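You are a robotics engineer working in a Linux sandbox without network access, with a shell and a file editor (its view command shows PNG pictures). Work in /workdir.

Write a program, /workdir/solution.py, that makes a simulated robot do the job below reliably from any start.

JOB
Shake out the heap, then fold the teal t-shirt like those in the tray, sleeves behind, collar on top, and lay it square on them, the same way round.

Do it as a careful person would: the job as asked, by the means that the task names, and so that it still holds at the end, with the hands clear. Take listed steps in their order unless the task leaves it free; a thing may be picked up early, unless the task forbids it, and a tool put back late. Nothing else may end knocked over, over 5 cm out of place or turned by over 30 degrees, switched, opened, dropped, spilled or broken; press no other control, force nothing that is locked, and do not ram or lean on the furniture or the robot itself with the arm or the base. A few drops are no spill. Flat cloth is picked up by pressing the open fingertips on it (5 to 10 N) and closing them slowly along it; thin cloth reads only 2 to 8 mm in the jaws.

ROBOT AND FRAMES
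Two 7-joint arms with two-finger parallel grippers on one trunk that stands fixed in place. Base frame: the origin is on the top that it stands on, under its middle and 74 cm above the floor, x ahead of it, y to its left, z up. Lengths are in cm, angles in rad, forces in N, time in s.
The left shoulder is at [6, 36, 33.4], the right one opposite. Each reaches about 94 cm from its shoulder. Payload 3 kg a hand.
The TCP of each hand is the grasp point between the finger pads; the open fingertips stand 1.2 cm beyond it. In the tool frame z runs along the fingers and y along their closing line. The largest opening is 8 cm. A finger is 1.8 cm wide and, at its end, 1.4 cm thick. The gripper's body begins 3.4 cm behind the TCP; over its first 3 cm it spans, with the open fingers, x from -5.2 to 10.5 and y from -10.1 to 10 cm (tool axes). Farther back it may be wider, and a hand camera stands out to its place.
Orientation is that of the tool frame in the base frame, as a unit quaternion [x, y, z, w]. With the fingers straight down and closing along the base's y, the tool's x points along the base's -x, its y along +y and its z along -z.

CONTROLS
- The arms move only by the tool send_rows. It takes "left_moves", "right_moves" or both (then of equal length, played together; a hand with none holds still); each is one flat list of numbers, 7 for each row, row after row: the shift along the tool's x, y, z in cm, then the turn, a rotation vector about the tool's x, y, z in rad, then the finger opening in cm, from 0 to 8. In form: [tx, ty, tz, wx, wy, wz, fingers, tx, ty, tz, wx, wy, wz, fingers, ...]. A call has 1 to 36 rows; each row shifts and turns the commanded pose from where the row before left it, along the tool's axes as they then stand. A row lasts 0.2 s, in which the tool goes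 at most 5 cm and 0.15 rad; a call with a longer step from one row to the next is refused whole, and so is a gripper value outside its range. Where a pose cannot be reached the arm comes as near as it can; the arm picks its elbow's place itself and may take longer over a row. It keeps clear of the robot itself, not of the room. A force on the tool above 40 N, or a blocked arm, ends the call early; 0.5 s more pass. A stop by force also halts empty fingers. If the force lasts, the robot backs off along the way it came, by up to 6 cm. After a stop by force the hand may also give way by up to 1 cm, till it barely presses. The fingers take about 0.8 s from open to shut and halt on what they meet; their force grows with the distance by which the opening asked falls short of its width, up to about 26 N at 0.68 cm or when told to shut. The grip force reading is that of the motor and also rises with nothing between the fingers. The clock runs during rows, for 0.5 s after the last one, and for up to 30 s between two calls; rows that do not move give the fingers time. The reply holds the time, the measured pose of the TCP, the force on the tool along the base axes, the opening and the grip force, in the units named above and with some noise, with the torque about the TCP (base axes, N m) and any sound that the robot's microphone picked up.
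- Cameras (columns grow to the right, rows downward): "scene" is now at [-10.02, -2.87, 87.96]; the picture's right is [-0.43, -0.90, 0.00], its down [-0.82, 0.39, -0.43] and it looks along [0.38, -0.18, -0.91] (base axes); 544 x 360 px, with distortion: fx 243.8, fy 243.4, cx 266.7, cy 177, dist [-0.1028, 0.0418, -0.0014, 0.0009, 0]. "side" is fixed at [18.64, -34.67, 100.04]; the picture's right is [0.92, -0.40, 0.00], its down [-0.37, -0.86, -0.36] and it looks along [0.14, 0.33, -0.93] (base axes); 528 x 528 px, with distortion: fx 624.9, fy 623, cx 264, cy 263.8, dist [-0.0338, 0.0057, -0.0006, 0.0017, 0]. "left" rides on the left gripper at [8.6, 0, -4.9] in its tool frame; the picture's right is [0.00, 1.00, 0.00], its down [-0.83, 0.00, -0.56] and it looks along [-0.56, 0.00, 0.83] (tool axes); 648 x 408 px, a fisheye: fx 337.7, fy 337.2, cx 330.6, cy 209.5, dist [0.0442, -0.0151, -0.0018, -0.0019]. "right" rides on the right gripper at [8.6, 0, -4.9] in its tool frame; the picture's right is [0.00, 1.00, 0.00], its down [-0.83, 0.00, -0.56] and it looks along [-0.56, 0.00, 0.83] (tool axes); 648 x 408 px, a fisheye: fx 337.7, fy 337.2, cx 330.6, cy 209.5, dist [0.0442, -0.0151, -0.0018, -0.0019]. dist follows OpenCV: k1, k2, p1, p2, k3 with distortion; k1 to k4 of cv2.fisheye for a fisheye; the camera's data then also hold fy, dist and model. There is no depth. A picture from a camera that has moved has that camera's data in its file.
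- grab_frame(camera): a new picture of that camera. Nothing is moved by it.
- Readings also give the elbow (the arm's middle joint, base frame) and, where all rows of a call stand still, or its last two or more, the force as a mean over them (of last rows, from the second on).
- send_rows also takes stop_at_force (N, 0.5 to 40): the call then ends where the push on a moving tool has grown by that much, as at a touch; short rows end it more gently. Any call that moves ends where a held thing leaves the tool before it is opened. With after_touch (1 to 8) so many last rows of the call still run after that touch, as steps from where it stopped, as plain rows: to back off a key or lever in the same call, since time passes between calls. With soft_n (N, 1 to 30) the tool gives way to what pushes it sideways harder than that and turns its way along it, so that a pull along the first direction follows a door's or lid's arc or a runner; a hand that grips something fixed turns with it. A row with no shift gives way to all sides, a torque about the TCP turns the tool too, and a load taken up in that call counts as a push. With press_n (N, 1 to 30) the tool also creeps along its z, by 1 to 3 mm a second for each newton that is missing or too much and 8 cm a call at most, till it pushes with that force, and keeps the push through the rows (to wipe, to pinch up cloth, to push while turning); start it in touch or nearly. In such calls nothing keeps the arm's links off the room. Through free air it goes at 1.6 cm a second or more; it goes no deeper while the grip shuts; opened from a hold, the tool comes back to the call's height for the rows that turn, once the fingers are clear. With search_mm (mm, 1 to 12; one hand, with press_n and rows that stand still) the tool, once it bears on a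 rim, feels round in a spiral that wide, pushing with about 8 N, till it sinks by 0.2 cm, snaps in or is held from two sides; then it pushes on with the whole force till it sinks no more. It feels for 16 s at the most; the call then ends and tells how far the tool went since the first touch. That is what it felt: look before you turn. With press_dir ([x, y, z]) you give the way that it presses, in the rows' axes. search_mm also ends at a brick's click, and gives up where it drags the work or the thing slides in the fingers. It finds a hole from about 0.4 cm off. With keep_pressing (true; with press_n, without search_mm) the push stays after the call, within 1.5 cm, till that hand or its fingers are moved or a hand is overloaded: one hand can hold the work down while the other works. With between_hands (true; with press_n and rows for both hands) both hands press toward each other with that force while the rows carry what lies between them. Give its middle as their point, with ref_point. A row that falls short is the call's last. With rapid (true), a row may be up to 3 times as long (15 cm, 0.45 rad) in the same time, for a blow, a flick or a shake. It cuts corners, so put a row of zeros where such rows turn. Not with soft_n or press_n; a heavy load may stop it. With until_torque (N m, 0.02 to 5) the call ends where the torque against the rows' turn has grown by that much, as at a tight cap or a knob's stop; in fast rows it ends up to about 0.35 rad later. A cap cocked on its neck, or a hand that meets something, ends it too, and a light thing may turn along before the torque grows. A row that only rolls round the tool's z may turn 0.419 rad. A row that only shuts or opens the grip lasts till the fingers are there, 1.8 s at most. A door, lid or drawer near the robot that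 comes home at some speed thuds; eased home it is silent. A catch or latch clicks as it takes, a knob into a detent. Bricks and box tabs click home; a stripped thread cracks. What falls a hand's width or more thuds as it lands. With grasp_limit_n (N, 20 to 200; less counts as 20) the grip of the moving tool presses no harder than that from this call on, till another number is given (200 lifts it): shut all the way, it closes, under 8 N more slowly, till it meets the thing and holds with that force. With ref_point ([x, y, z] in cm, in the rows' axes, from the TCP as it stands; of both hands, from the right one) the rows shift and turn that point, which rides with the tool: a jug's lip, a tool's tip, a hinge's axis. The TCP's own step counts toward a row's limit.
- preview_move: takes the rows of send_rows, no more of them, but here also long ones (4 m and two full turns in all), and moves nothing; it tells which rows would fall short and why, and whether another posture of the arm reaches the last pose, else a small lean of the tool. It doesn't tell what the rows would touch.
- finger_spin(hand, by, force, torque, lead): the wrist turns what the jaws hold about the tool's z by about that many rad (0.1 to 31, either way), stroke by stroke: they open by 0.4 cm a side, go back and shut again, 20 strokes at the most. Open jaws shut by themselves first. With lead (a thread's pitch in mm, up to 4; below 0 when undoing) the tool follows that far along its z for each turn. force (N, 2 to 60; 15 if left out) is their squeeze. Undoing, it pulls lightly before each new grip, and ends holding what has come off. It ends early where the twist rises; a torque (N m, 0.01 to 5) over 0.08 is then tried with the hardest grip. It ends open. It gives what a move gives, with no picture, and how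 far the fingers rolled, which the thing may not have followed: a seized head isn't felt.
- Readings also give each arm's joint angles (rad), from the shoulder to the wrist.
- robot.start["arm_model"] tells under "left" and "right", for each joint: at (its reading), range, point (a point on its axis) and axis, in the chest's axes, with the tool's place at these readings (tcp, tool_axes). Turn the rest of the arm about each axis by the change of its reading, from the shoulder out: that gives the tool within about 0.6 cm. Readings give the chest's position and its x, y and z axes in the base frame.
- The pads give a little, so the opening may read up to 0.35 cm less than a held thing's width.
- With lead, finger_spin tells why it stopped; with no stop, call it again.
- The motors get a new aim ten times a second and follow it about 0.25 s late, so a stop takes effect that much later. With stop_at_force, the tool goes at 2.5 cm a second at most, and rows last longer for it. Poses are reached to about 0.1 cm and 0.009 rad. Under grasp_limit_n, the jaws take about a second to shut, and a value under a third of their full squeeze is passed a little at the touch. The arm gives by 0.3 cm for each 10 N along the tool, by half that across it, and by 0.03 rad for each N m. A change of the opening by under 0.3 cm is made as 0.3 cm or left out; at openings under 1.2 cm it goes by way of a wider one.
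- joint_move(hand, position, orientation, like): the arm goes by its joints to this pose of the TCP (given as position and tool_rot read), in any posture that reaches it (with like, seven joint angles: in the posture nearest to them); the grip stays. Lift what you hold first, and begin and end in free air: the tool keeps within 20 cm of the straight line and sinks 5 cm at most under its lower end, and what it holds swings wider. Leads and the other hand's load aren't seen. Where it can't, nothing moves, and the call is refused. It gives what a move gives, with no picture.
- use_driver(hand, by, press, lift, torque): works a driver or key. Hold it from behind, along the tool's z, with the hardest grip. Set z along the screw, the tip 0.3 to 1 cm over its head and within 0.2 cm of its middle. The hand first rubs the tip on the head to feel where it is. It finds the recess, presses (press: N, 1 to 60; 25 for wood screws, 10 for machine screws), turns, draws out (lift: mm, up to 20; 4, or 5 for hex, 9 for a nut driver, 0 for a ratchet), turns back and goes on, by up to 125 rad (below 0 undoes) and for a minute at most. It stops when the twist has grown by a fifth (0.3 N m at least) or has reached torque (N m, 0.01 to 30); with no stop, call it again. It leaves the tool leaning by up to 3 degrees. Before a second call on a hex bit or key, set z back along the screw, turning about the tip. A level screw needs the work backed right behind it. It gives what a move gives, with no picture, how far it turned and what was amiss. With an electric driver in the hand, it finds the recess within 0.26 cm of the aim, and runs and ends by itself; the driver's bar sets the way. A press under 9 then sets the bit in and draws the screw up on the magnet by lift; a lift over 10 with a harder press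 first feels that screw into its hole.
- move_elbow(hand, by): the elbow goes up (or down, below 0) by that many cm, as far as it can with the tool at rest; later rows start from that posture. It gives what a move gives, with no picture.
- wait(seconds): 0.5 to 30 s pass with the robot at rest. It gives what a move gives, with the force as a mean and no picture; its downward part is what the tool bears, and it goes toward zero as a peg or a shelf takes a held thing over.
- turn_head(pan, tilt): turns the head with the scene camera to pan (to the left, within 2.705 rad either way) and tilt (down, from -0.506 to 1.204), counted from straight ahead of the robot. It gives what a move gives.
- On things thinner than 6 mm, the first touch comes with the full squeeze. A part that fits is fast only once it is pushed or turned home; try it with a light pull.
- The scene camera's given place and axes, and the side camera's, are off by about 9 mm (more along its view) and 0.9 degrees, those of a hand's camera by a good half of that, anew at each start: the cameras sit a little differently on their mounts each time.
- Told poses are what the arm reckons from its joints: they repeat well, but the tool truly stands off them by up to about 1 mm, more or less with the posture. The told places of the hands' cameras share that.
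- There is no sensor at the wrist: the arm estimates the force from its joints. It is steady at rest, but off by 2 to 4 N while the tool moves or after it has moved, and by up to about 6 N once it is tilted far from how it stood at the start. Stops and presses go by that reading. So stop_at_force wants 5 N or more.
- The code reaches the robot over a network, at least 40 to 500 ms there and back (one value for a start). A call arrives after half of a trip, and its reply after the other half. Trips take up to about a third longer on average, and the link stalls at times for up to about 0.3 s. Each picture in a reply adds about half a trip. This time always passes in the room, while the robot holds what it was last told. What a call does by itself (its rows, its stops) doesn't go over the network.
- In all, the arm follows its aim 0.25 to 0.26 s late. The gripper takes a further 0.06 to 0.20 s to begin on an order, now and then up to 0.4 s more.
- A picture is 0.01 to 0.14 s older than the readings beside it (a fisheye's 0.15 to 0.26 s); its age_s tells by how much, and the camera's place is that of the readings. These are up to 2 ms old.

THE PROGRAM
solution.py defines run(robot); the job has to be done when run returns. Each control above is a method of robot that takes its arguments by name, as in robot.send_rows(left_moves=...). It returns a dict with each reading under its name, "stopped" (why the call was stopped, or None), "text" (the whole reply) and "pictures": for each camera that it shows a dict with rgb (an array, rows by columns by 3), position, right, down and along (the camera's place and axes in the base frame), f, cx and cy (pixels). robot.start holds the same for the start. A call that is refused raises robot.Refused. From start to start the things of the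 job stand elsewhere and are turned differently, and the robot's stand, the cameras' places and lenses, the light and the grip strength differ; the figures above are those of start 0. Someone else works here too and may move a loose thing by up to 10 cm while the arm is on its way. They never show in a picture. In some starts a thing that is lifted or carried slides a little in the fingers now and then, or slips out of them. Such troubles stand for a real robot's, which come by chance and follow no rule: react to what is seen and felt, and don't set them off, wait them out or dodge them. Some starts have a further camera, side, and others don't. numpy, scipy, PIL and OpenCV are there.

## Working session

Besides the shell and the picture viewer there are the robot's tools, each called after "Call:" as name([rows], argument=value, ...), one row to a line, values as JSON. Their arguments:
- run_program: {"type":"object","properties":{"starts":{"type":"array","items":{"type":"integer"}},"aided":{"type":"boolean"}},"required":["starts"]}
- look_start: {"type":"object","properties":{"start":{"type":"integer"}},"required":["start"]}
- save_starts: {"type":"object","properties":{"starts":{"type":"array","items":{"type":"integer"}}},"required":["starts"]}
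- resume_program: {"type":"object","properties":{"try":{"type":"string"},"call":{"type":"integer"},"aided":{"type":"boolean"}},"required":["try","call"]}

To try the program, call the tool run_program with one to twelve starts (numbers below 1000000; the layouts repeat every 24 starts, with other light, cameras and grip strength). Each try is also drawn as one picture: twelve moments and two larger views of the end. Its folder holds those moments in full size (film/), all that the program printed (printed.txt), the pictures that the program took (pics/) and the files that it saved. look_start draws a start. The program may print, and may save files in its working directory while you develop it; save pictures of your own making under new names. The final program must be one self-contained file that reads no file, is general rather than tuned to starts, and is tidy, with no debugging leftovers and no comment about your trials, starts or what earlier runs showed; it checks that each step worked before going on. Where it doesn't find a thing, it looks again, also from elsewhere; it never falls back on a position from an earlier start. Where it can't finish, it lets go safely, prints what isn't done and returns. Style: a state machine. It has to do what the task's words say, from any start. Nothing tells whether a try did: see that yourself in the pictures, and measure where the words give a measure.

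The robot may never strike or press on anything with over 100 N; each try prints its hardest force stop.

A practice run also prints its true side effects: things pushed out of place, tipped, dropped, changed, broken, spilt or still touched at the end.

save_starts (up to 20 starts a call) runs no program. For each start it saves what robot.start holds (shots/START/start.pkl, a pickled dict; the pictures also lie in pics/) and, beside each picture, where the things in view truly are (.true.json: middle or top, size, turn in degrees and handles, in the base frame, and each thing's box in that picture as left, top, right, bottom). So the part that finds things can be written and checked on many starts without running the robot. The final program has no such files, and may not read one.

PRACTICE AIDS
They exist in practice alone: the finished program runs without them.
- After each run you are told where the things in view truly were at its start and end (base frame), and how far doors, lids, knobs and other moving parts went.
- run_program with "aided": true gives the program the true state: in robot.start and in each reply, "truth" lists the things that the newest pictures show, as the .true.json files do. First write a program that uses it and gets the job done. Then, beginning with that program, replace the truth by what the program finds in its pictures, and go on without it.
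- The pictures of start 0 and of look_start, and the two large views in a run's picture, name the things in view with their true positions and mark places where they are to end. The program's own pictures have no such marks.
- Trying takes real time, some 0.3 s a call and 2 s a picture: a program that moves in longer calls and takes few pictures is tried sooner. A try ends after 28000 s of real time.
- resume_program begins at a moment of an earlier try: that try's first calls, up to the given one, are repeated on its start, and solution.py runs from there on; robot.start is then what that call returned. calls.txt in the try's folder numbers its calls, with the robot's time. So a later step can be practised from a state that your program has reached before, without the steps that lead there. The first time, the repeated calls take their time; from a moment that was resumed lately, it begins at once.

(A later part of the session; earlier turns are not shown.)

View /workdir/tmp/o.png

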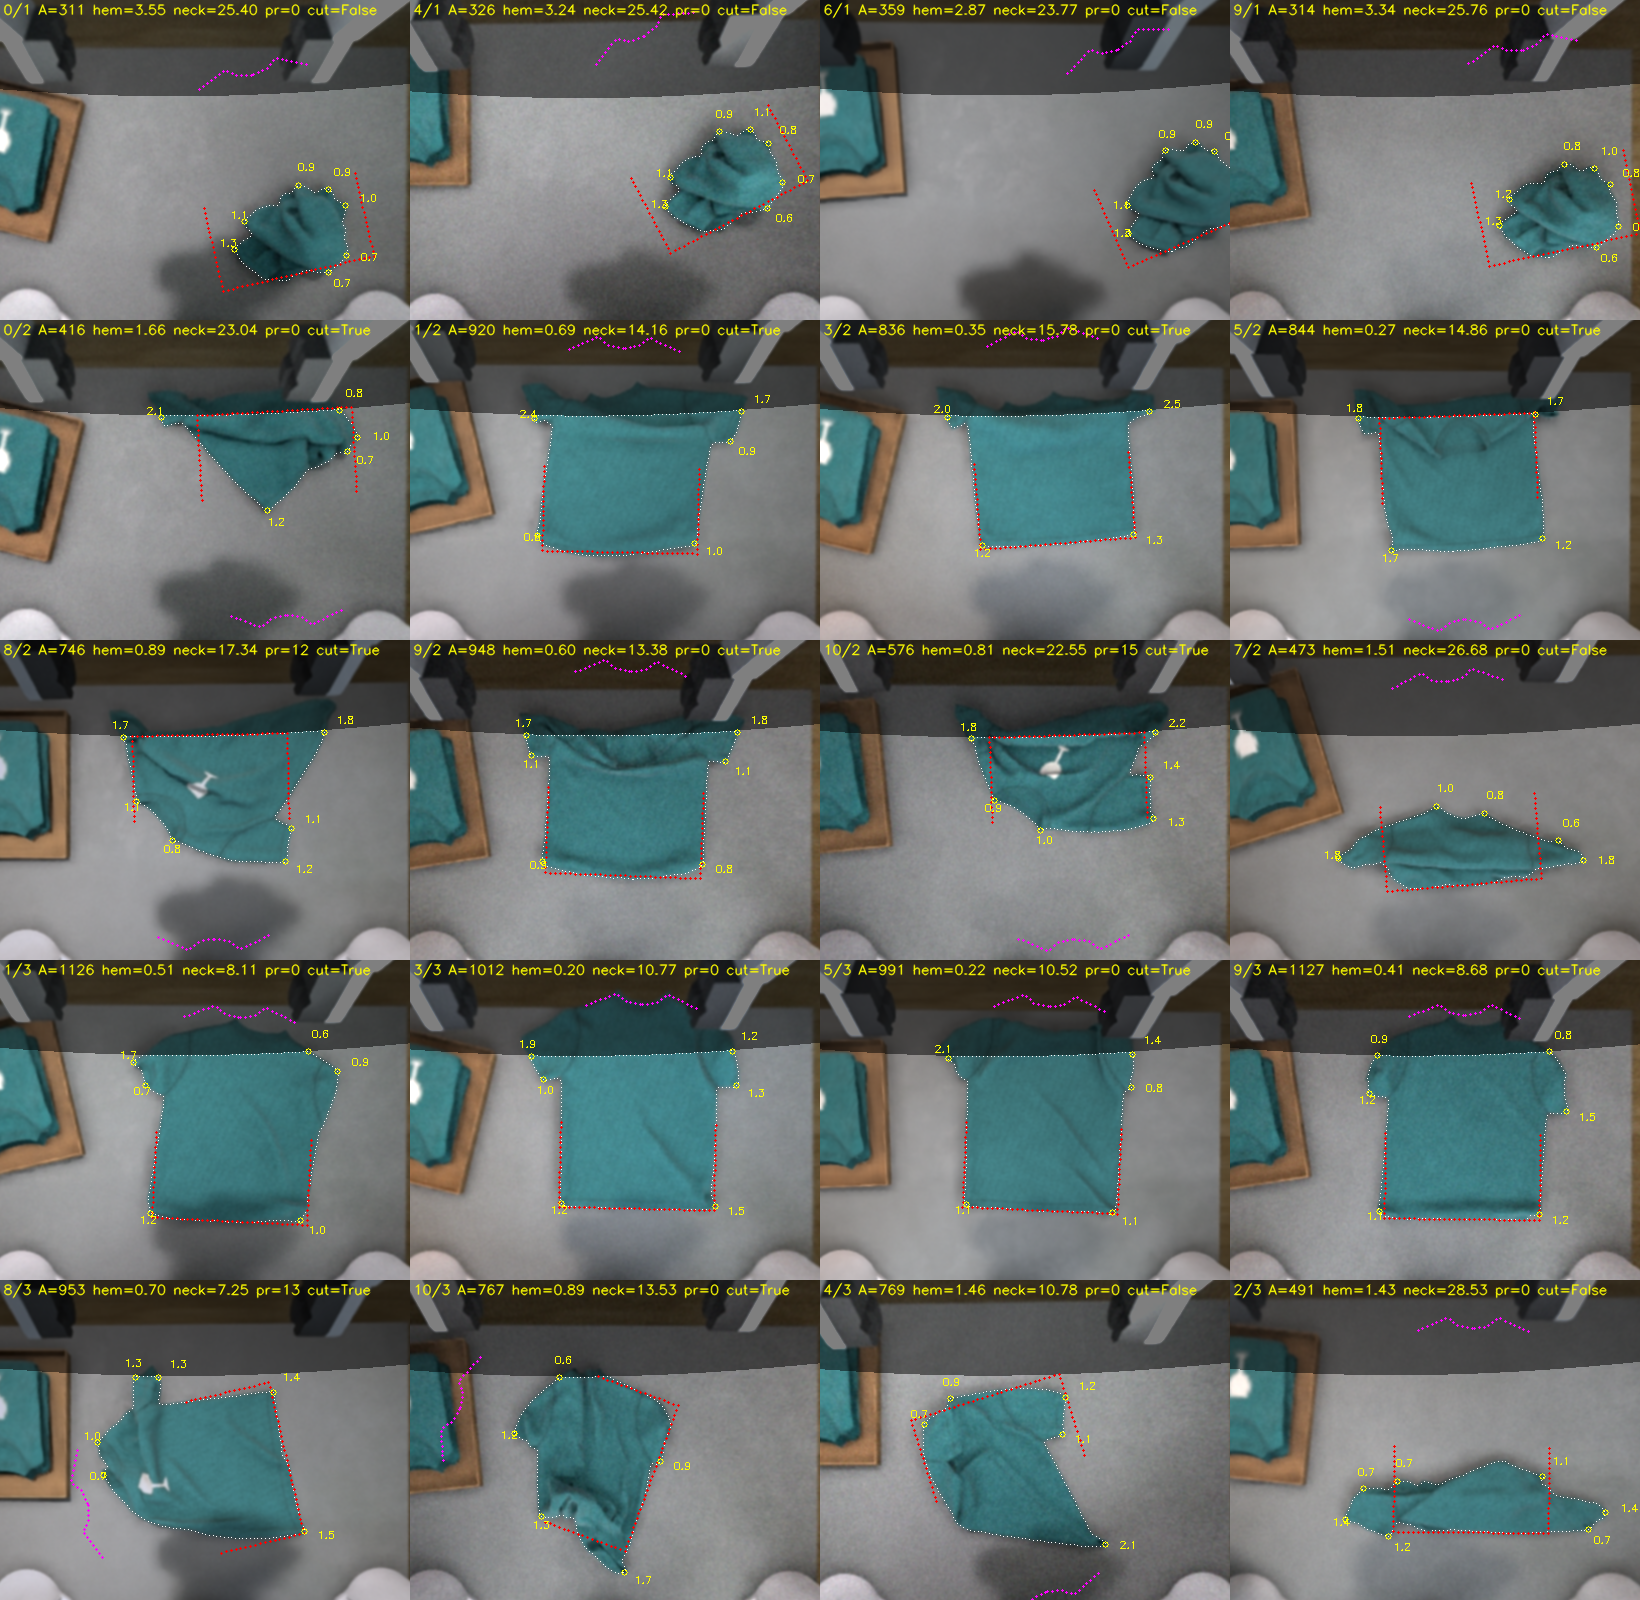

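```bash
cd /workdir && ls && ls dev tmp runs | head -100 && cat dev/motion.py
```

```text
dev
pics
runs
shots
solution.py
start0
tmp
dev:
base.py
dbg.py
e1.py
e2.py
e3.py
e4.py
e5.py
lib2.py
motion.py
vision.py

runs:
003_start0
004_start0
005_start0
005_start17
005_start4
006_start0
006_start17
006_start4
007_start17
008_start0
009_start0
009_start1
009_start10
009_start11
009_start2
009_start3
009_start4
009_start5
009_start6
009_start7
009_start8
009_start9

tmp:
geo.py
m0.png
m1.png
mont.py
o.png
sheet.py
stage.py
t1.py
import time
import numpy as np
import cv2
from scipy import ndimage
from scipy.optimize import least_squares
from scipy.spatial.transform import Rotation

SIDES = ("left", "right")
SIGN = {"left": 1.0, "right": -1.0}
SHOULDER = {s: np.array([6.0, 36.0 * SIGN[s], 33.4]) for s in SIDES}
UPPER_ARM, FOREARM, WRIST_OFFSET, HAND_LENGTH = 32.66, 39.28, 8.8, 20.7
LEANS = np.mgrid[-1.2:1.21:0.05, -1.2:1.21:0.05].reshape(2, -1).T
LEANS = LEANS[np.hypot(*LEANS.T) < 1.25]


def unit(v):
    v = np.asarray(v, float)
    return v / np.maximum(np.linalg.norm(v, axis=-1, keepdims=True), 1e-9)


def heading(angle):
    return np.array([np.cos(angle), np.sin(angle)])


def angle_of(v):
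    return float(np.arctan2(v[1], v[0]))


def wrap(angle, about=0.0, period=2 * np.pi):
    return about + (angle - about + period / 2) % period - period / 2


def finger_axis(lean):
    """Direction of the fingers for a lean (the angle they point forward and to the left)."""
    size = np.linalg.norm(lean, axis=-1, keepdims=True)
    return np.concatenate([unit(lean) * np.sin(size), -np.cos(size)], -1)


def tool_matrix(pose):
    """A pose is x, y, z, yaw, lean x, lean y; at yaw 0 the camera is behind the fingers and looks ahead."""
    upright = Rotation.from_euler("z", pose[3]) * Rotation.from_quat([0, 1, 0, 0])
    return (Rotation.from_rotvec([pose[5], -pose[4], 0]) * upright).as_matrix()


def middle_yaw(side, point):
    """The yaw at which the last joint is in the middle of its range."""
    return angle_of(np.asarray(point[:2]) - SHOULDER[side][:2]) - 0.79 * SIGN[side]


def strain(side, point, leans, other=None):
    """How far (cm) each lean leaves the arm from an easy posture: in reach, the elbow away
    from the wall behind, and the wrist on its own side of the other hand."""
    z = finger_axis(leans)
    d = point - HAND_LENGTH * z - SHOULDER[side]
    d = d - WRIST_OFFSET * unit(d - z * np.sum(d * z, -1, keepdims=True))
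    span = np.linalg.norm(d, axis=-1)
    bend = np.arccos(np.clip((UPPER_ARM ** 2 + span ** 2 - FOREARM ** 2) / (2 * UPPER_ARM * span), -1, 1))
    rise = np.arctan2(d[:, 2], np.hypot(d[:, 0], d[:, 1]))
    elbow_back = -UPPER_ARM * np.cos(rise + bend)
    total = np.maximum(26.0 - span, 0) + np.maximum(span - 69.0, 0) + np.maximum(elbow_back - 14.0, 0)
    if other is not None:
        apart = point[:2] - np.asarray(other[:2])
        total = total + np.maximum(8.0 - np.linalg.norm(apart) / 2 + 26.0 * (z[:, :2] @ unit(apart)), 0)
    return total


def easy_pose(side, point, yaw, other=None, level=False, lean=(0.0, 0.0)):
    """The pose at this point whose lean is nearest to the one wished and easy for the arm.
    With level, it leans only about the closing line, so both fingertips stay equally high."""
    point = np.asarray(point, float)
    leans = np.outer(np.arange(-0.8, 0.81, 0.05), heading(yaw)) if level else LEANS
    cost = np.sum((leans - lean) ** 2, 1) + 0.5 * strain(side, point, leans, other)
    return np.array([*point, yaw, *leans[np.argmin(cost)]])


def pose_strain(side, pose, other=None):
    return float(strain(side, pose[:3], pose[None, 4:6], other)[0])


class Arms:
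    """Sends pose paths to the robot and keeps its newest readings."""

    def __init__(self, robot):
        self.robot = robot
        self.read = robot.start
        self.opening = {s: float(np.clip(robot.start[s + "_finger_gap"], 0, 8)) for s in SIDES}

    def gap(self, side):
        return self.read[side + "_finger_gap"]

    def pose(self, side):
        point = np.array(self.read[side + "_position"], float)
        turn = Rotation.from_quat(self.read[side + "_tool_rot"])
        z = turn.as_matrix()[:, 2]
        lean = unit(z[:2]) * np.arccos(np.clip(-z[2], -1, 1))
        x = (Rotation.from_rotvec([lean[1], -lean[0], 0]).inv() * turn).as_matrix()[:, 0]
        return np.array([*point, wrap(angle_of(-x), middle_yaw(side, point)), *lean])

    def send(self, rows, **options):
        """Plays rows; tells whether all of them ran."""
        for first in range(0, len(next(iter(rows.values()))), 36):
            part = {s: np.asarray(r, float)[first:first + 36] for s, r in rows.items()}
            self.read = self.robot.send_rows(**{s + "_moves": r.ravel().tolist() for s, r in part.items()}, **options)
            self.opening.update({s: r[-1, 6] for s, r in part.items()})
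            if self.read["stopped"] or "out of reach" in self.read["text"]:
                log("SHORT", self.read["stopped"], [l for l in self.read["text"].split("\n") if "out of reach" in l])
                return False
        return True

    def move(self, paths, step=4.8, turn=0.14, rest=0, opening=None, **options):
        """Moves the hands in step through their lists of poses, then rests for some rows."""
        chains = {s: np.vstack([self.pose(s), p]) for s, p in paths.items()}
        legs = np.stack([np.diff(c, axis=0) for c in chains.values()])
        swing = np.abs(legs[..., 3]) + np.linalg.norm(legs[..., 4:], axis=-1)
        counts = np.maximum(np.linalg.norm(legs[..., :3], axis=-1) / step, swing / turn).max(0)
        counts = np.maximum(np.ceil(counts), 1).astype(int)
        rows = {}
        for side, chain in chains.items():
            poses = [chain[0]]
            for a, b, n in zip(chain, chain[1:], counts):
                poses += list(np.linspace(a, b, n + 1)[1:])
            poses += [chain[-1]] * rest
            frames = [tool_matrix(p) for p in poses]
            grip = self.opening[side] if opening is None else opening
            rows[side] = [[*(A.T @ (b[:3] - a[:3])), *Rotation.from_matrix(A.T @ B).as_rotvec(), grip]
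                          for a, b, A, B in zip(poses, poses[1:], frames, frames[1:])]
        return self.send(rows, **options)

    def fingers(self, sides, openings, **options):
        """One row for each opening; a slight roll keeps the rows at their usual length."""
        rows = [[0, 0, 0, 0, 0, 0.002 * (-1) ** i, g] for i, g in enumerate(openings)]
        return self.send({s: rows for s in sides}, **options)
```

```bash
cd /workdir && cat dev/vision.py dev/dbg.py dev/e5.py
```

```text
# ---------------------------------------------------------------- seeing

CAMERA_AT = np.array([8.6, 0.0, -4.9])
CLEAR_ROWS = 0.70            # share of a hand picture that lies above the fingers
CLEAR_MIDDLE = 0.435         # angle between the fingers and the middle of that share
MAP_LOW, MAP_HIGH, MAP_SCALE = np.array([4.0, -56.0]), np.array([78.0, 72.0]), 5.0


def project(picture, points, mount=np.zeros(6)):
    """Pixels of base-frame points in a hand picture; mount is the camera's shift and turn on its bracket."""
    axes = np.array([picture["right"], picture["down"], picture["along"]])
    d = ((points - np.asarray(picture["position"])) @ axes.T - mount[:3]) @ Rotation.from_rotvec(mount[3:]).as_matrix()
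    radius = np.maximum(np.hypot(d[..., 0], d[..., 1]), 1e-9)
    angle = np.arctan2(radius, d[..., 2])
    scale = angle * np.polyval([*picture["dist"][::-1], 1.0], np.minimum(angle, 1.3) ** 2) / radius
    return np.stack([picture["cx"] + picture["f"] * d[..., 0] * scale,
                     picture["cy"] + picture["fy"] * d[..., 1] * scale], -1)


def to_map(points):
    return (np.asarray(points) - MAP_LOW) * MAP_SCALE


def from_map(cells):
    return np.asarray(cells) / MAP_SCALE + MAP_LOW


def local_frame(origin, angle):
    """Functions between base points and (to the left, ahead) coordinates of a pose on the table."""
    axes = np.array([heading(angle + np.pi / 2), heading(angle)])
    return lambda uv: np.asarray(uv) @ axes + origin, lambda xy: (np.asarray(xy) - origin) @ axes.T


def dense(corners, spacing=0.5):
    """Evenly spaced points along a chain of corners."""
    corners = np.asarray(corners, float)
    run = np.concatenate([[0], np.cumsum(np.linalg.norm(np.diff(corners, axis=0), axis=1))])
    at = np.arange(0, run[-1], spacing)
    return np.column_stack([np.interp(at, run, c) for c in corners.T])


class Patch:
    """One teal region of a top view."""

    def __init__(self, teal, white, unseen):
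        self.mask = ndimage.binary_fill_holes(teal)
        self.points = from_map(np.argwhere(self.mask))
        self.area = len(self.points) / MAP_SCALE ** 2
        self.middle = self.points.mean(0)
        self.cut = bool((ndimage.binary_dilation(self.mask, iterations=2) & unseen).any())
        self.motif = from_map(np.argwhere(self.mask & ~teal & white))
        self.motif_area = len(self.motif) / MAP_SCALE ** 2
        cells = self.mask.astype(np.uint8)
        self.depths = (cv2.distanceTransform(cells, cv2.DIST_L2, 5)
                       - cv2.distanceTransform(1 - cells, cv2.DIST_L2, 5)) / MAP_SCALE
        ring = max(cv2.findContours(cells, cv2.RETR_EXTERNAL, cv2.CHAIN_APPROX_NONE)[0], key=len)[:, 0, ::-1]
        ring = ndimage.gaussian_filter1d(from_map(ring), 1.2, axis=0, mode="wrap")
        self.outline = dense(np.vstack([ring, ring[:1]]), 0.25)

    def depth(self, points):
        """How far inside the outline the points lie; below zero outside."""
        return ndimage.map_coordinates(self.depths, to_map(np.atleast_2d(points)).T, order=1, mode="nearest")

    def corners(self):
        """Corners that stick out, as (point, direction inward, sharpness in rad), the sharpest first."""
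        ring = self.outline
        sharp = np.zeros(len(ring))
        for n in (6, 14):
            back, ahead = unit(np.roll(ring, n, 0) - ring), unit(np.roll(ring, -n, 0) - ring)
            bulges = self.depth((np.roll(ring, n, 0) + np.roll(ring, -n, 0)) / 2) > 0
            sharp += np.where(bulges, np.pi - np.arccos(np.clip(np.sum(back * ahead, 1), -1, 1)), 0) / 2
        peaks = np.flatnonzero((sharp == ndimage.maximum_filter1d(sharp, 21, mode="wrap")) & (sharp > 0.6))
        return [(ring[i], unit(back[i] + ahead[i]), sharp[i]) for i in peaks[np.argsort(-sharp[peaks])]]

    def fit(self, shape, origin, angle):
        """Lays a chain of points on the outline, from a first guess: origin, angle and the mean misfit."""
        def misfit(p):
            return self.depth(local_frame(p[:2], p[2])[0](shape))
        p = least_squares(misfit, [*origin, angle], loss="soft_l1", f_scale=0.5, x_scale=[1, 1, 0.05], max_nfev=15).x
        return p[:2], p[2], float(np.abs(misfit(p)).mean())


class TopView:
    """A hand picture redrawn as seen from straight above a level plane."""

    def __init__(self, picture, height, mount):
        self.picture, self.height = picture, height
        size = ((MAP_HIGH - MAP_LOW) * MAP_SCALE).astype(int)
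        ground = from_map(np.moveaxis(np.indices(size), 0, -1))
        pixels = project(picture, np.dstack([ground, np.full(size, height)]), mount).astype(np.float32)
        rows, columns = picture["rgb"].shape[:2]
        unseen = (pixels < 1).any(-1) | (pixels[..., 0] > columns - 2) | (pixels[..., 1] > CLEAR_ROWS * rows)
        rgb = cv2.remap(picture["rgb"], pixels[..., 0], pixels[..., 1], cv2.INTER_LINEAR).astype(np.float32)
        rgb = cv2.GaussianBlur(rgb, (0, 0), 0.9) + 1.0
        seen = rgb[~unseen][::7]
        spread = np.ptp(seen, axis=1) / seen.mean(1)
        grey = np.median(seen[spread <= max(0.25, np.quantile(spread, 0.2))], axis=0)
        self.rgb = rgb = rgb / grey
        tint = ((rgb[..., 1] + rgb[..., 2]) / 2 - rgb[..., 0]) / rgb.sum(-1)
        teal = ndimage.binary_opening((tint > 0.075) & (rgb[..., 1] > 1.15 * rgb[..., 0]) & ~unseen, iterations=2)
        white = rgb[..., 0] > 1.5 * np.median(rgb[teal, 0]) if teal.any() else teal
        self.brown = ndimage.binary_opening((tint < -0.05) & ~unseen, iterations=1)
        self.unseen = unseen
        labels, count = ndimage.label(teal)
        areas = ndimage.sum_labels(teal, labels, np.arange(1, count + 1)) / MAP_SCALE ** 2
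        self.patches = [Patch(labels == i + 1, white, unseen) for i in np.argsort(-areas)[:4] if areas[i] > 40]


def viewing_pose(side, target, height, yaw=0.0, other=None):
    """A pose whose camera, at this height, has the target in the middle, as nearly from above as is easy."""
    poses = []
    for slant in np.arange(0, 0.7, 0.04):
        pose = np.array([0, 0, 0, yaw, *(heading(yaw) * (slant - CLEAR_MIDDLE))])
        camera = [*(np.asarray(target[:2]) - heading(yaw) * height * np.tan(slant)), height]
        pose[:3] = camera - tool_matrix(pose) @ CAMERA_AT
        poses.append(pose)
    return min(poses, key=lambda p: round(pose_strain(side, p, other), 1))


# ---------------------------------------------------------------- the shirt's shape

# Half the outline of the flat shirt: to the side of its middle line, and up from the hem.
HEM_CORNER, ARMPIT, CUFF_LOW, CUFF_HIGH = (15.5, 0.0), (15.6, 25.3), (19.5, 25.0), (23.8, 33.5)
SHOULDER_END, NECK_PEAK, NECK_DIP = (13.0, 39.5), (5.1, 43.0), (0.0, 40.8)


def both_sides(half):
    points = dense(half, 1.0)
    return np.vstack([points, points * [-1, 1]])


HEM_SHAPE = both_sides([(0.5, 0), HEM_CORNER, (HEM_CORNER[0], 18.0)])
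NECK_SHAPE = both_sides([(11.0, 40.4), NECK_PEAK, (3.0, 41.3), NECK_DIP])


def find_hem(patch):
    """The best place for the hem and the sides above it: the hem's middle, the way to the collar, the misfit."""
    guesses = []
    for angle in np.arange(0, 2 * np.pi, 0.1):
        to_base, to_local = local_frame(patch.middle, angle)
        u, v = to_local(patch.outline).T
        band = u[(v > v.min() + 4) & (v < v.min() + 16)]
        if len(band):
            origin = to_base([(band.min() + band.max()) / 2, v.min() + 0.5])
            guesses.append((np.abs(patch.depth(local_frame(origin, angle)[0](HEM_SHAPE))).mean(), angle, origin))
    guesses.sort(key=lambda g: g[0])
    return min((patch.fit(HEM_SHAPE, origin, angle) for _, angle, origin in guesses[:4]), key=lambda f: f[2])

_T0 = time.time()
def log(*a):
    with open("log.txt", "a") as f:
        print(*[np.round(x, 2).tolist() if isinstance(x, np.ndarray) else (round(float(x), 2) if isinstance(x, (float, np.floating)) else x) for x in a], file=f)
def say(g, tag):
    r = g.read
    log(f"[{tag}] t={r['clock']} real={time.time()-_T0:.0f}", *[f"{s[0].upper()} {np.round(g.pose(s),2).tolist()} gap={r[s+'_finger_gap']} F={r[s+'_contact_force']} el={r[s+'_elbow']}" for s in SIDES])
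def snap(g, cam, tag=""):
    r = g.robot.grab_frame(camera=cam)
    t = [t for t in r.get("truth") or [] if t["name"] == "teal t-shirt"]
    if t:
        t = t[0]
        log("  TRUTH", tag, {k: t[k] for k in ("centre", "top_z", "own_corners", "neck", "lies_open")})
        return t

def camera_pose(point, yaw, tip):
    """hand pose that puts the camera at point, looking ahead (along yaw) by tip from straight down"""
    pose = np.array([0, 0, 0, yaw, *(heading(yaw) * (tip - 0.6))])
    pose[:3] = np.asarray(point, float) - tool_matrix(pose) @ [8.6, 0, -4.9]
    return pose
PARK = {"left": np.array([44, 42, 32, -0.6, 0, 0.]), "right": np.array([44, -48, 28, 0.6, 0, 0.])}
OVER = camera_pose([29, 5, 53], 0, 0.2)

def overview(g, tag):
    g.move({"left": [OVER], "right": [PARK["right"]]}, opening=8, rest=1)
    snap(g, "scene"); return snap(g, "left", tag)

def grip_yaw(side, p, closing, toward=None):
    return wrap(angle_of(closing) + np.pi / 2, middle_yaw(side, p) if toward is None else toward, np.pi)

def pinch(g, spots, opening=4.0, force=7, z=2.2):
    oth = lambda s: [p for k, (p, y) in spots.items() if k != s][0] if len(spots) > 1 else None
    low = {s: easy_pose(s, [*p, z], y, oth(s), level=True) for s, (p, y) in spots.items()}
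    g.move({s: [p + [0, 0, 9, 0, 0, 0], p] for s, p in low.items()}, opening=opening)
    g.fingers(spots, [opening] * 3 + list(np.linspace(opening, 0, 7)[1:]) + [0, 0], press_n=force)
    say(g, "pinched")

def pair(x, y, z, h, lean=0):
    return {s: easy_pose(s, [x, y + SIGN[s] * h, z], -SIGN[s] * np.pi / 2, [x, y - SIGN[s] * h], lean=(lean, 0)) for s in SIDES}
def go(g, pts, y, h, **kw):
    w = [pair(p[0], y, p[1], h, *p[2:]) for p in pts]
    return g.move({s: [a[s] for a in w] for s in SIDES}, **kw)
def up(g, sides, dz, **kw):
    g.move({s: [g.pose(s) + [0, 0, dz, 0, 0, 0]] for s in sides}, **kw)
def shake(g, sides, dz=9, n=2):
    g.move({s: [g.pose(s) + [0, 0, -d, 0, 0, 0] for d in (dz, dz, 0, 0)] * n for s in sides}, step=14, rapid=True, rest=1)
def release(g, sides, opening=4):
    g.fingers(sides, [opening] * 4)
    up(g, sides, 9)

def run(robot):
    g = Arms(robot)
    variant = int(robot.start["pictures"]["scene"]["f"] * 10) % 2
    log("variant", variant, "over", OVER, pose_strain("left", OVER))
    robot.turn_head(pan=0, tilt=1.0)
    g.move({"left": [camera_pose([40, 38, 42], 0, 0.1)], "right": [PARK["right"]]}, rest=1)
    r = robot.grab_frame(camera="left"); log(r["truth"])
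    t = overview(g, "heap")
    c, m = np.array(t["own_corners"]), np.array(t["centre"])
    d = unit((m - c[2])[:2]); p = c[2][:2] + 1 * d
    pinch(g, {"left": (p, grip_yaw("left", p, [d[1], -d[0]], -1.0))})
    up(g, ["left"], 10)
    g.move({"left": [easy_pose("left", [43, -20, 56], -1.57)]})
    shake(g, ["left"])
    t = snap(g, "scene", "hang")
    g.move({"left": [easy_pose("left", q, -1.57) for q in ([43, -28, 45], [43, -5, 27], [43, 18, 8])]}, rest=1)
    g.move({"right": [camera_pose([40, -22, 32], 1.2, 0.2)]}, rest=1)
    say(g, "tail")
    t = snap(g, "right", "tail"); snap(g, "scene"); c = np.array(t["own_corners"])
    k = 3 if variant else 0
    d = unit((g.pose("left")[:3] - c[k])[:2]); p = c[k][:2] + 0.5 * d
    pinch(g, {"right": (p, grip_yaw("right", p, [d[1], -d[0]], 1.57))})
    h = np.linalg.norm(g.pose("left")[:3] - g.pose("right")[:3]) / 2
    log("half", h)
    up(g, ["right"], 8)
    go(g, [(44, 46)], -5, h - 1)
    shake(g, SIDES)
    say(g, "spread"); t = snap(g, "scene", "spread")
    go(g, [(27, 37), (24, 30), (38, 17), (50, 6), (56, 3)], -5, h - 1)
    release(g, SIDES)
    t = overview(g, "lay1"); c = np.array(t["own_corners"])
    l, r = (c[0][:2], c[1][:2]) if c[0][1] > c[1][1] else (c[1][:2], c[0][:2])
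    e = unit(l - r); n = np.array([e[1], -e[0]])
    pinch(g, {"left": (l, grip_yaw("left", l, n, angle_of(-e))), "right": (r, grip_yaw("right", r, n, angle_of(e)))})
    up(g, SIDES, 8)
    go(g, [(50, 52)], -5, 14.3)
    shake(g, SIDES)
    say(g, "hem"); t = snap(g, "scene", "hem")
    go(g, [(60, 44), (60, 38), (46, 24), (32, 10), (23, 3)], -5, 14.3)
    say(g, "laid")
    release(g, SIDES)
    t = overview(g, "lay2"); c = np.array(t["own_corners"]); nk = np.array(t["neck"][:2])
    a = unit(nk - (c[0][:2] + c[1][:2]) / 2); e = np.array([-a[1], a[0]])
    l, r = nk - 2 * a + 13 * e, nk - 2 * a - 13 * e
    pinch(g, {"left": (l, grip_yaw("left", l, a, angle_of(-e))), "right": (r, grip_yaw("right", r, a, angle_of(e)))})
    up(g, SIDES, 8)
    go(g, [(44, 52)], -5, 13)
    shake(g, SIDES)
    say(g, "shoulders"); t = snap(g, "scene", "shoulders")
    go(g, [(24, 43), (19, 37), (32, 24), (46, 10), (58, 3)], -5, 13)
    say(g, "laid")
    release(g, SIDES)
    t = overview(g, "lay3")
    say(g, "end")
    print("variant", variant, t["lies_open"])
```

```bash
cd /workdir && cat tmp/geo.py tmp/stage.py tmp/sheet.py tmp/t1.py
```

```text
import numpy as np, cv2, json, pickle
def project(cam,P):
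    P=np.asarray(P,float); d=P-np.asarray(cam['position'])
    x=d@np.asarray(cam['right']); y=d@np.asarray(cam['down']); z=d@np.asarray(cam['along'])
    k=cam['dist']
    if cam['model']=='fisheye':
        r=np.hypot(x,y); t=np.arctan2(r,z); t2=t*t
        td=t*(1+t2*(k[0]+t2*(k[1]+t2*(k[2]+t2*k[3]))))
        s=td/np.maximum(r,1e-9); u=x*s; v=y*s; ok=t<1.35
    else:
        zz=np.maximum(z,1e-3); a=x/zz; b=y/zz; r2=a*a+b*b
        g=1+r2*(k[0]+r2*(k[1]+r2*k[4]))
        u=a*g+2*k[2]*a*b+k[3]*(r2+2*a*a); v=b*g+k[2]*(r2+2*b*b)+2*k[3]*a*b; ok=(z>1e-3)&(r2<4)
    U=np.stack([cam['cx']+cam['f']*u,cam['cy']+cam['fy']*v],-1)
    U[~ok]=-1e4
    return U
def ortho(cam,z=0,x0=-20,x1=70,y0=-60,y1=80,res=6):
    xs=x1-(np.arange(int((x1-x0)*res))+.5)/res; ys=y1-(np.arange(int((y1-y0)*res))+.5)/res
    X,Y=np.meshgrid(xs,ys,indexing='ij')
    U=project(cam,np.stack([X,Y,np.full_like(X,z)],-1)).astype(np.float32)
    return cv2.remap(cam['rgb'],U[...,0],U[...,1],cv2.INTER_CUBIC)
def grid(im,x1=70,y1=80,res=6,step=10):
    im=im.copy()
    for x in range(-100,200,step):
        r=int((x1-x)*res)
        if 0<=r<im.shape[0]: im[r]=im[r]//2+np.array([100,100,0],np.uint8); cv2.putText(im,str(x),(0,r),0,.4,(255,255,0))
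    for y in range(-100,200,step):
        c=int((y1-y)*res)
        if 0<=c<im.shape[1]: im[:,c]=im[:,c]//2+np.array([100,100,0],np.uint8); cv2.putText(im,str(y),(c,10),0,.4,(255,255,0))
    return im
def load(png):
    c=json.load(open(png[:-4]+'.json')); c['rgb']=cv2.imread(png)[...,::-1].copy(); return c
def save(p,im): cv2.imwrite(p,im[...,::-1])
import sys,glob
from geo import *
def gam(im):
    g=np.log(0.5)/np.log(np.clip(np.median(im[im>0])/255,0.1,0.9)); return (255*(im/255.)**min(g,1)).astype(np.uint8)
def tile(f,tag='',res=5.4,box=(12,68,-40,35)):
    c=load(f); o=gam(ortho(c,0.3,*box,res)); cv2.putText(o,tag,(4,16),0,.55,(255,255,0),2); return o
def sheet(ims,cols=4,out='/workdir/tmp/o.png'):
    ims=list(ims)
    while len(ims)%cols: ims.append(np.zeros_like(ims[0]))
    save(out,np.vstack([np.hstack(ims[i:i+cols]) for i in range(0,len(ims),cols)]))
def pics(run,start,cam): return [f for f in sorted(glob.glob(f'/workdir/runs/{run:03d}_start{start}/pics/*_{cam}.png')) if '/000_' not in f]
def lib(*names):
    G={}
    exec('\n'.join(open(f'/workdir/dev/{n}.py').read() for n in names),G); return G
class Draw:
    def __init__(s,view,box=(8,72,-42,40),k=1.0):
        s.k=k; s.box=box; r=np.clip(view.rgb*130,0,255).astype(np.uint8); r[view.unseen]//=2
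        a=[int((box[0]-4)*5),int((box[1]-4)*5),int((box[2]+56)*5),int((box[3]+56)*5)]
        s.im=cv2.resize(np.ascontiguousarray(r[a[0]:a[1],a[2]:a[3]][::-1,::-1]),None,fx=k,fy=k,interpolation=cv2.INTER_CUBIC)
    def px(s,p): return (int(round(((s.box[3]-p[1])*5-.5)*s.k-.5)),int(round(((s.box[1]-p[0])*5-.5)*s.k-.5)))
    def dots(s,P,c,r=1):
        for p in np.atleast_2d(P): cv2.circle(s.im,s.px(p),r,c,-1 if r<3 else 1)
    def text(s,t,row=0): cv2.putText(s.im,t,(3,14+15*row),0,.45,(255,255,0),1,cv2.LINE_AA)
import sys,glob,cv2,numpy as np,os
# usage: sheet.py run [filter...] ; contact sheet of program pictures
run=glob.glob("/workdir/runs/"+(sys.argv[1] if "_" in sys.argv[1] else "%03d_*"%int(sys.argv[1])))[0]
fs=sorted(glob.glob(run+'/pics/*.png'))
fs=[f for f in fs if not os.path.basename(f).startswith('000')]
lo,hi=0,9999; cams=[]; cols=3; W=540
for a in sys.argv[2:]:
    if a.startswith('c='): cols=int(a[2:]); W=1620//cols
    elif '-' in a: lo,hi=map(int,a.split('-'))
    else: cams.append(a)
fs=[f for f in fs if lo<=int(os.path.basename(f).split('_')[0])<=hi and (not cams or any(c in os.path.basename(f) for c in cams))]
H=int(W*.66)
ims=[]
for f in fs:
    im=cv2.imread(f); g=np.log(0.45)/np.log(np.clip(im.mean()/255,0.1,0.9)); im=(255*(im/255.)**min(g,1)).astype(np.uint8)
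    s=min(W/im.shape[1],H/im.shape[0]); im=cv2.resize(im,None,fx=s,fy=s,interpolation=cv2.INTER_AREA if s<1 else cv2.INTER_CUBIC)
    o=np.zeros((H,W,3),np.uint8); o[:im.shape[0],:im.shape[1]]=im[:H,:W]
    cv2.putText(o,os.path.basename(f)[:-4],(4,16),0,.55,(0,255,255),2); ims.append(o)
while len(ims)%cols: ims.append(np.zeros((H,W,3),np.uint8))
cv2.imwrite('/workdir/tmp/o.png',np.vstack([np.hstack(ims[i:i+cols]) for i in range(0,len(ims),cols)]))
print(len(fs),'pictures')
from stage import *
import time
G=lib('motion','vision'); globals().update({k:v for k,v in G.items() if k not in('project','time')})
ims=[]
for s,k in [(0,1),(4,1),(6,1),(9,1)]+[(s,2) for s in (0,1,3,5,8,9,10,7)]+[(s,3) for s in (1,3,5,9,8,10,4,2)]:
    t0=time.time()
    v=TopView(load(pics(9,s,'left')[k]),0.3,np.zeros(6)); d=Draw(v)
    p=min(v.patches,key=lambda p:p.middle[1])
    t1=time.time(); o,a,m=find_hem(p); t2=time.time()
    d.dots(p.outline[::3],(255,255,255),0)
    f=local_frame(o,a)[0]
    d.dots(f(HEM_SHAPE),(255,0,0)); d.dots(f(NECK_SHAPE),(255,0,255))
    for c,n,sh in p.corners(): d.dots(c,(255,255,0),3); cv2.putText(d.im,f'{sh:.1f}',d.px(c-3*n),0,.35,(255,255,0))
    d.text(f'{s}/{k} A={p.area:.0f} hem={m:.2f} neck={np.abs(p.depth(f(NECK_SHAPE))).mean():.2f} pr={p.motif_area:.0f} cut={p.cut}')
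    ims.append(d.im)
print(t1-t0,t2-t1)
sheet(ims,4)
```

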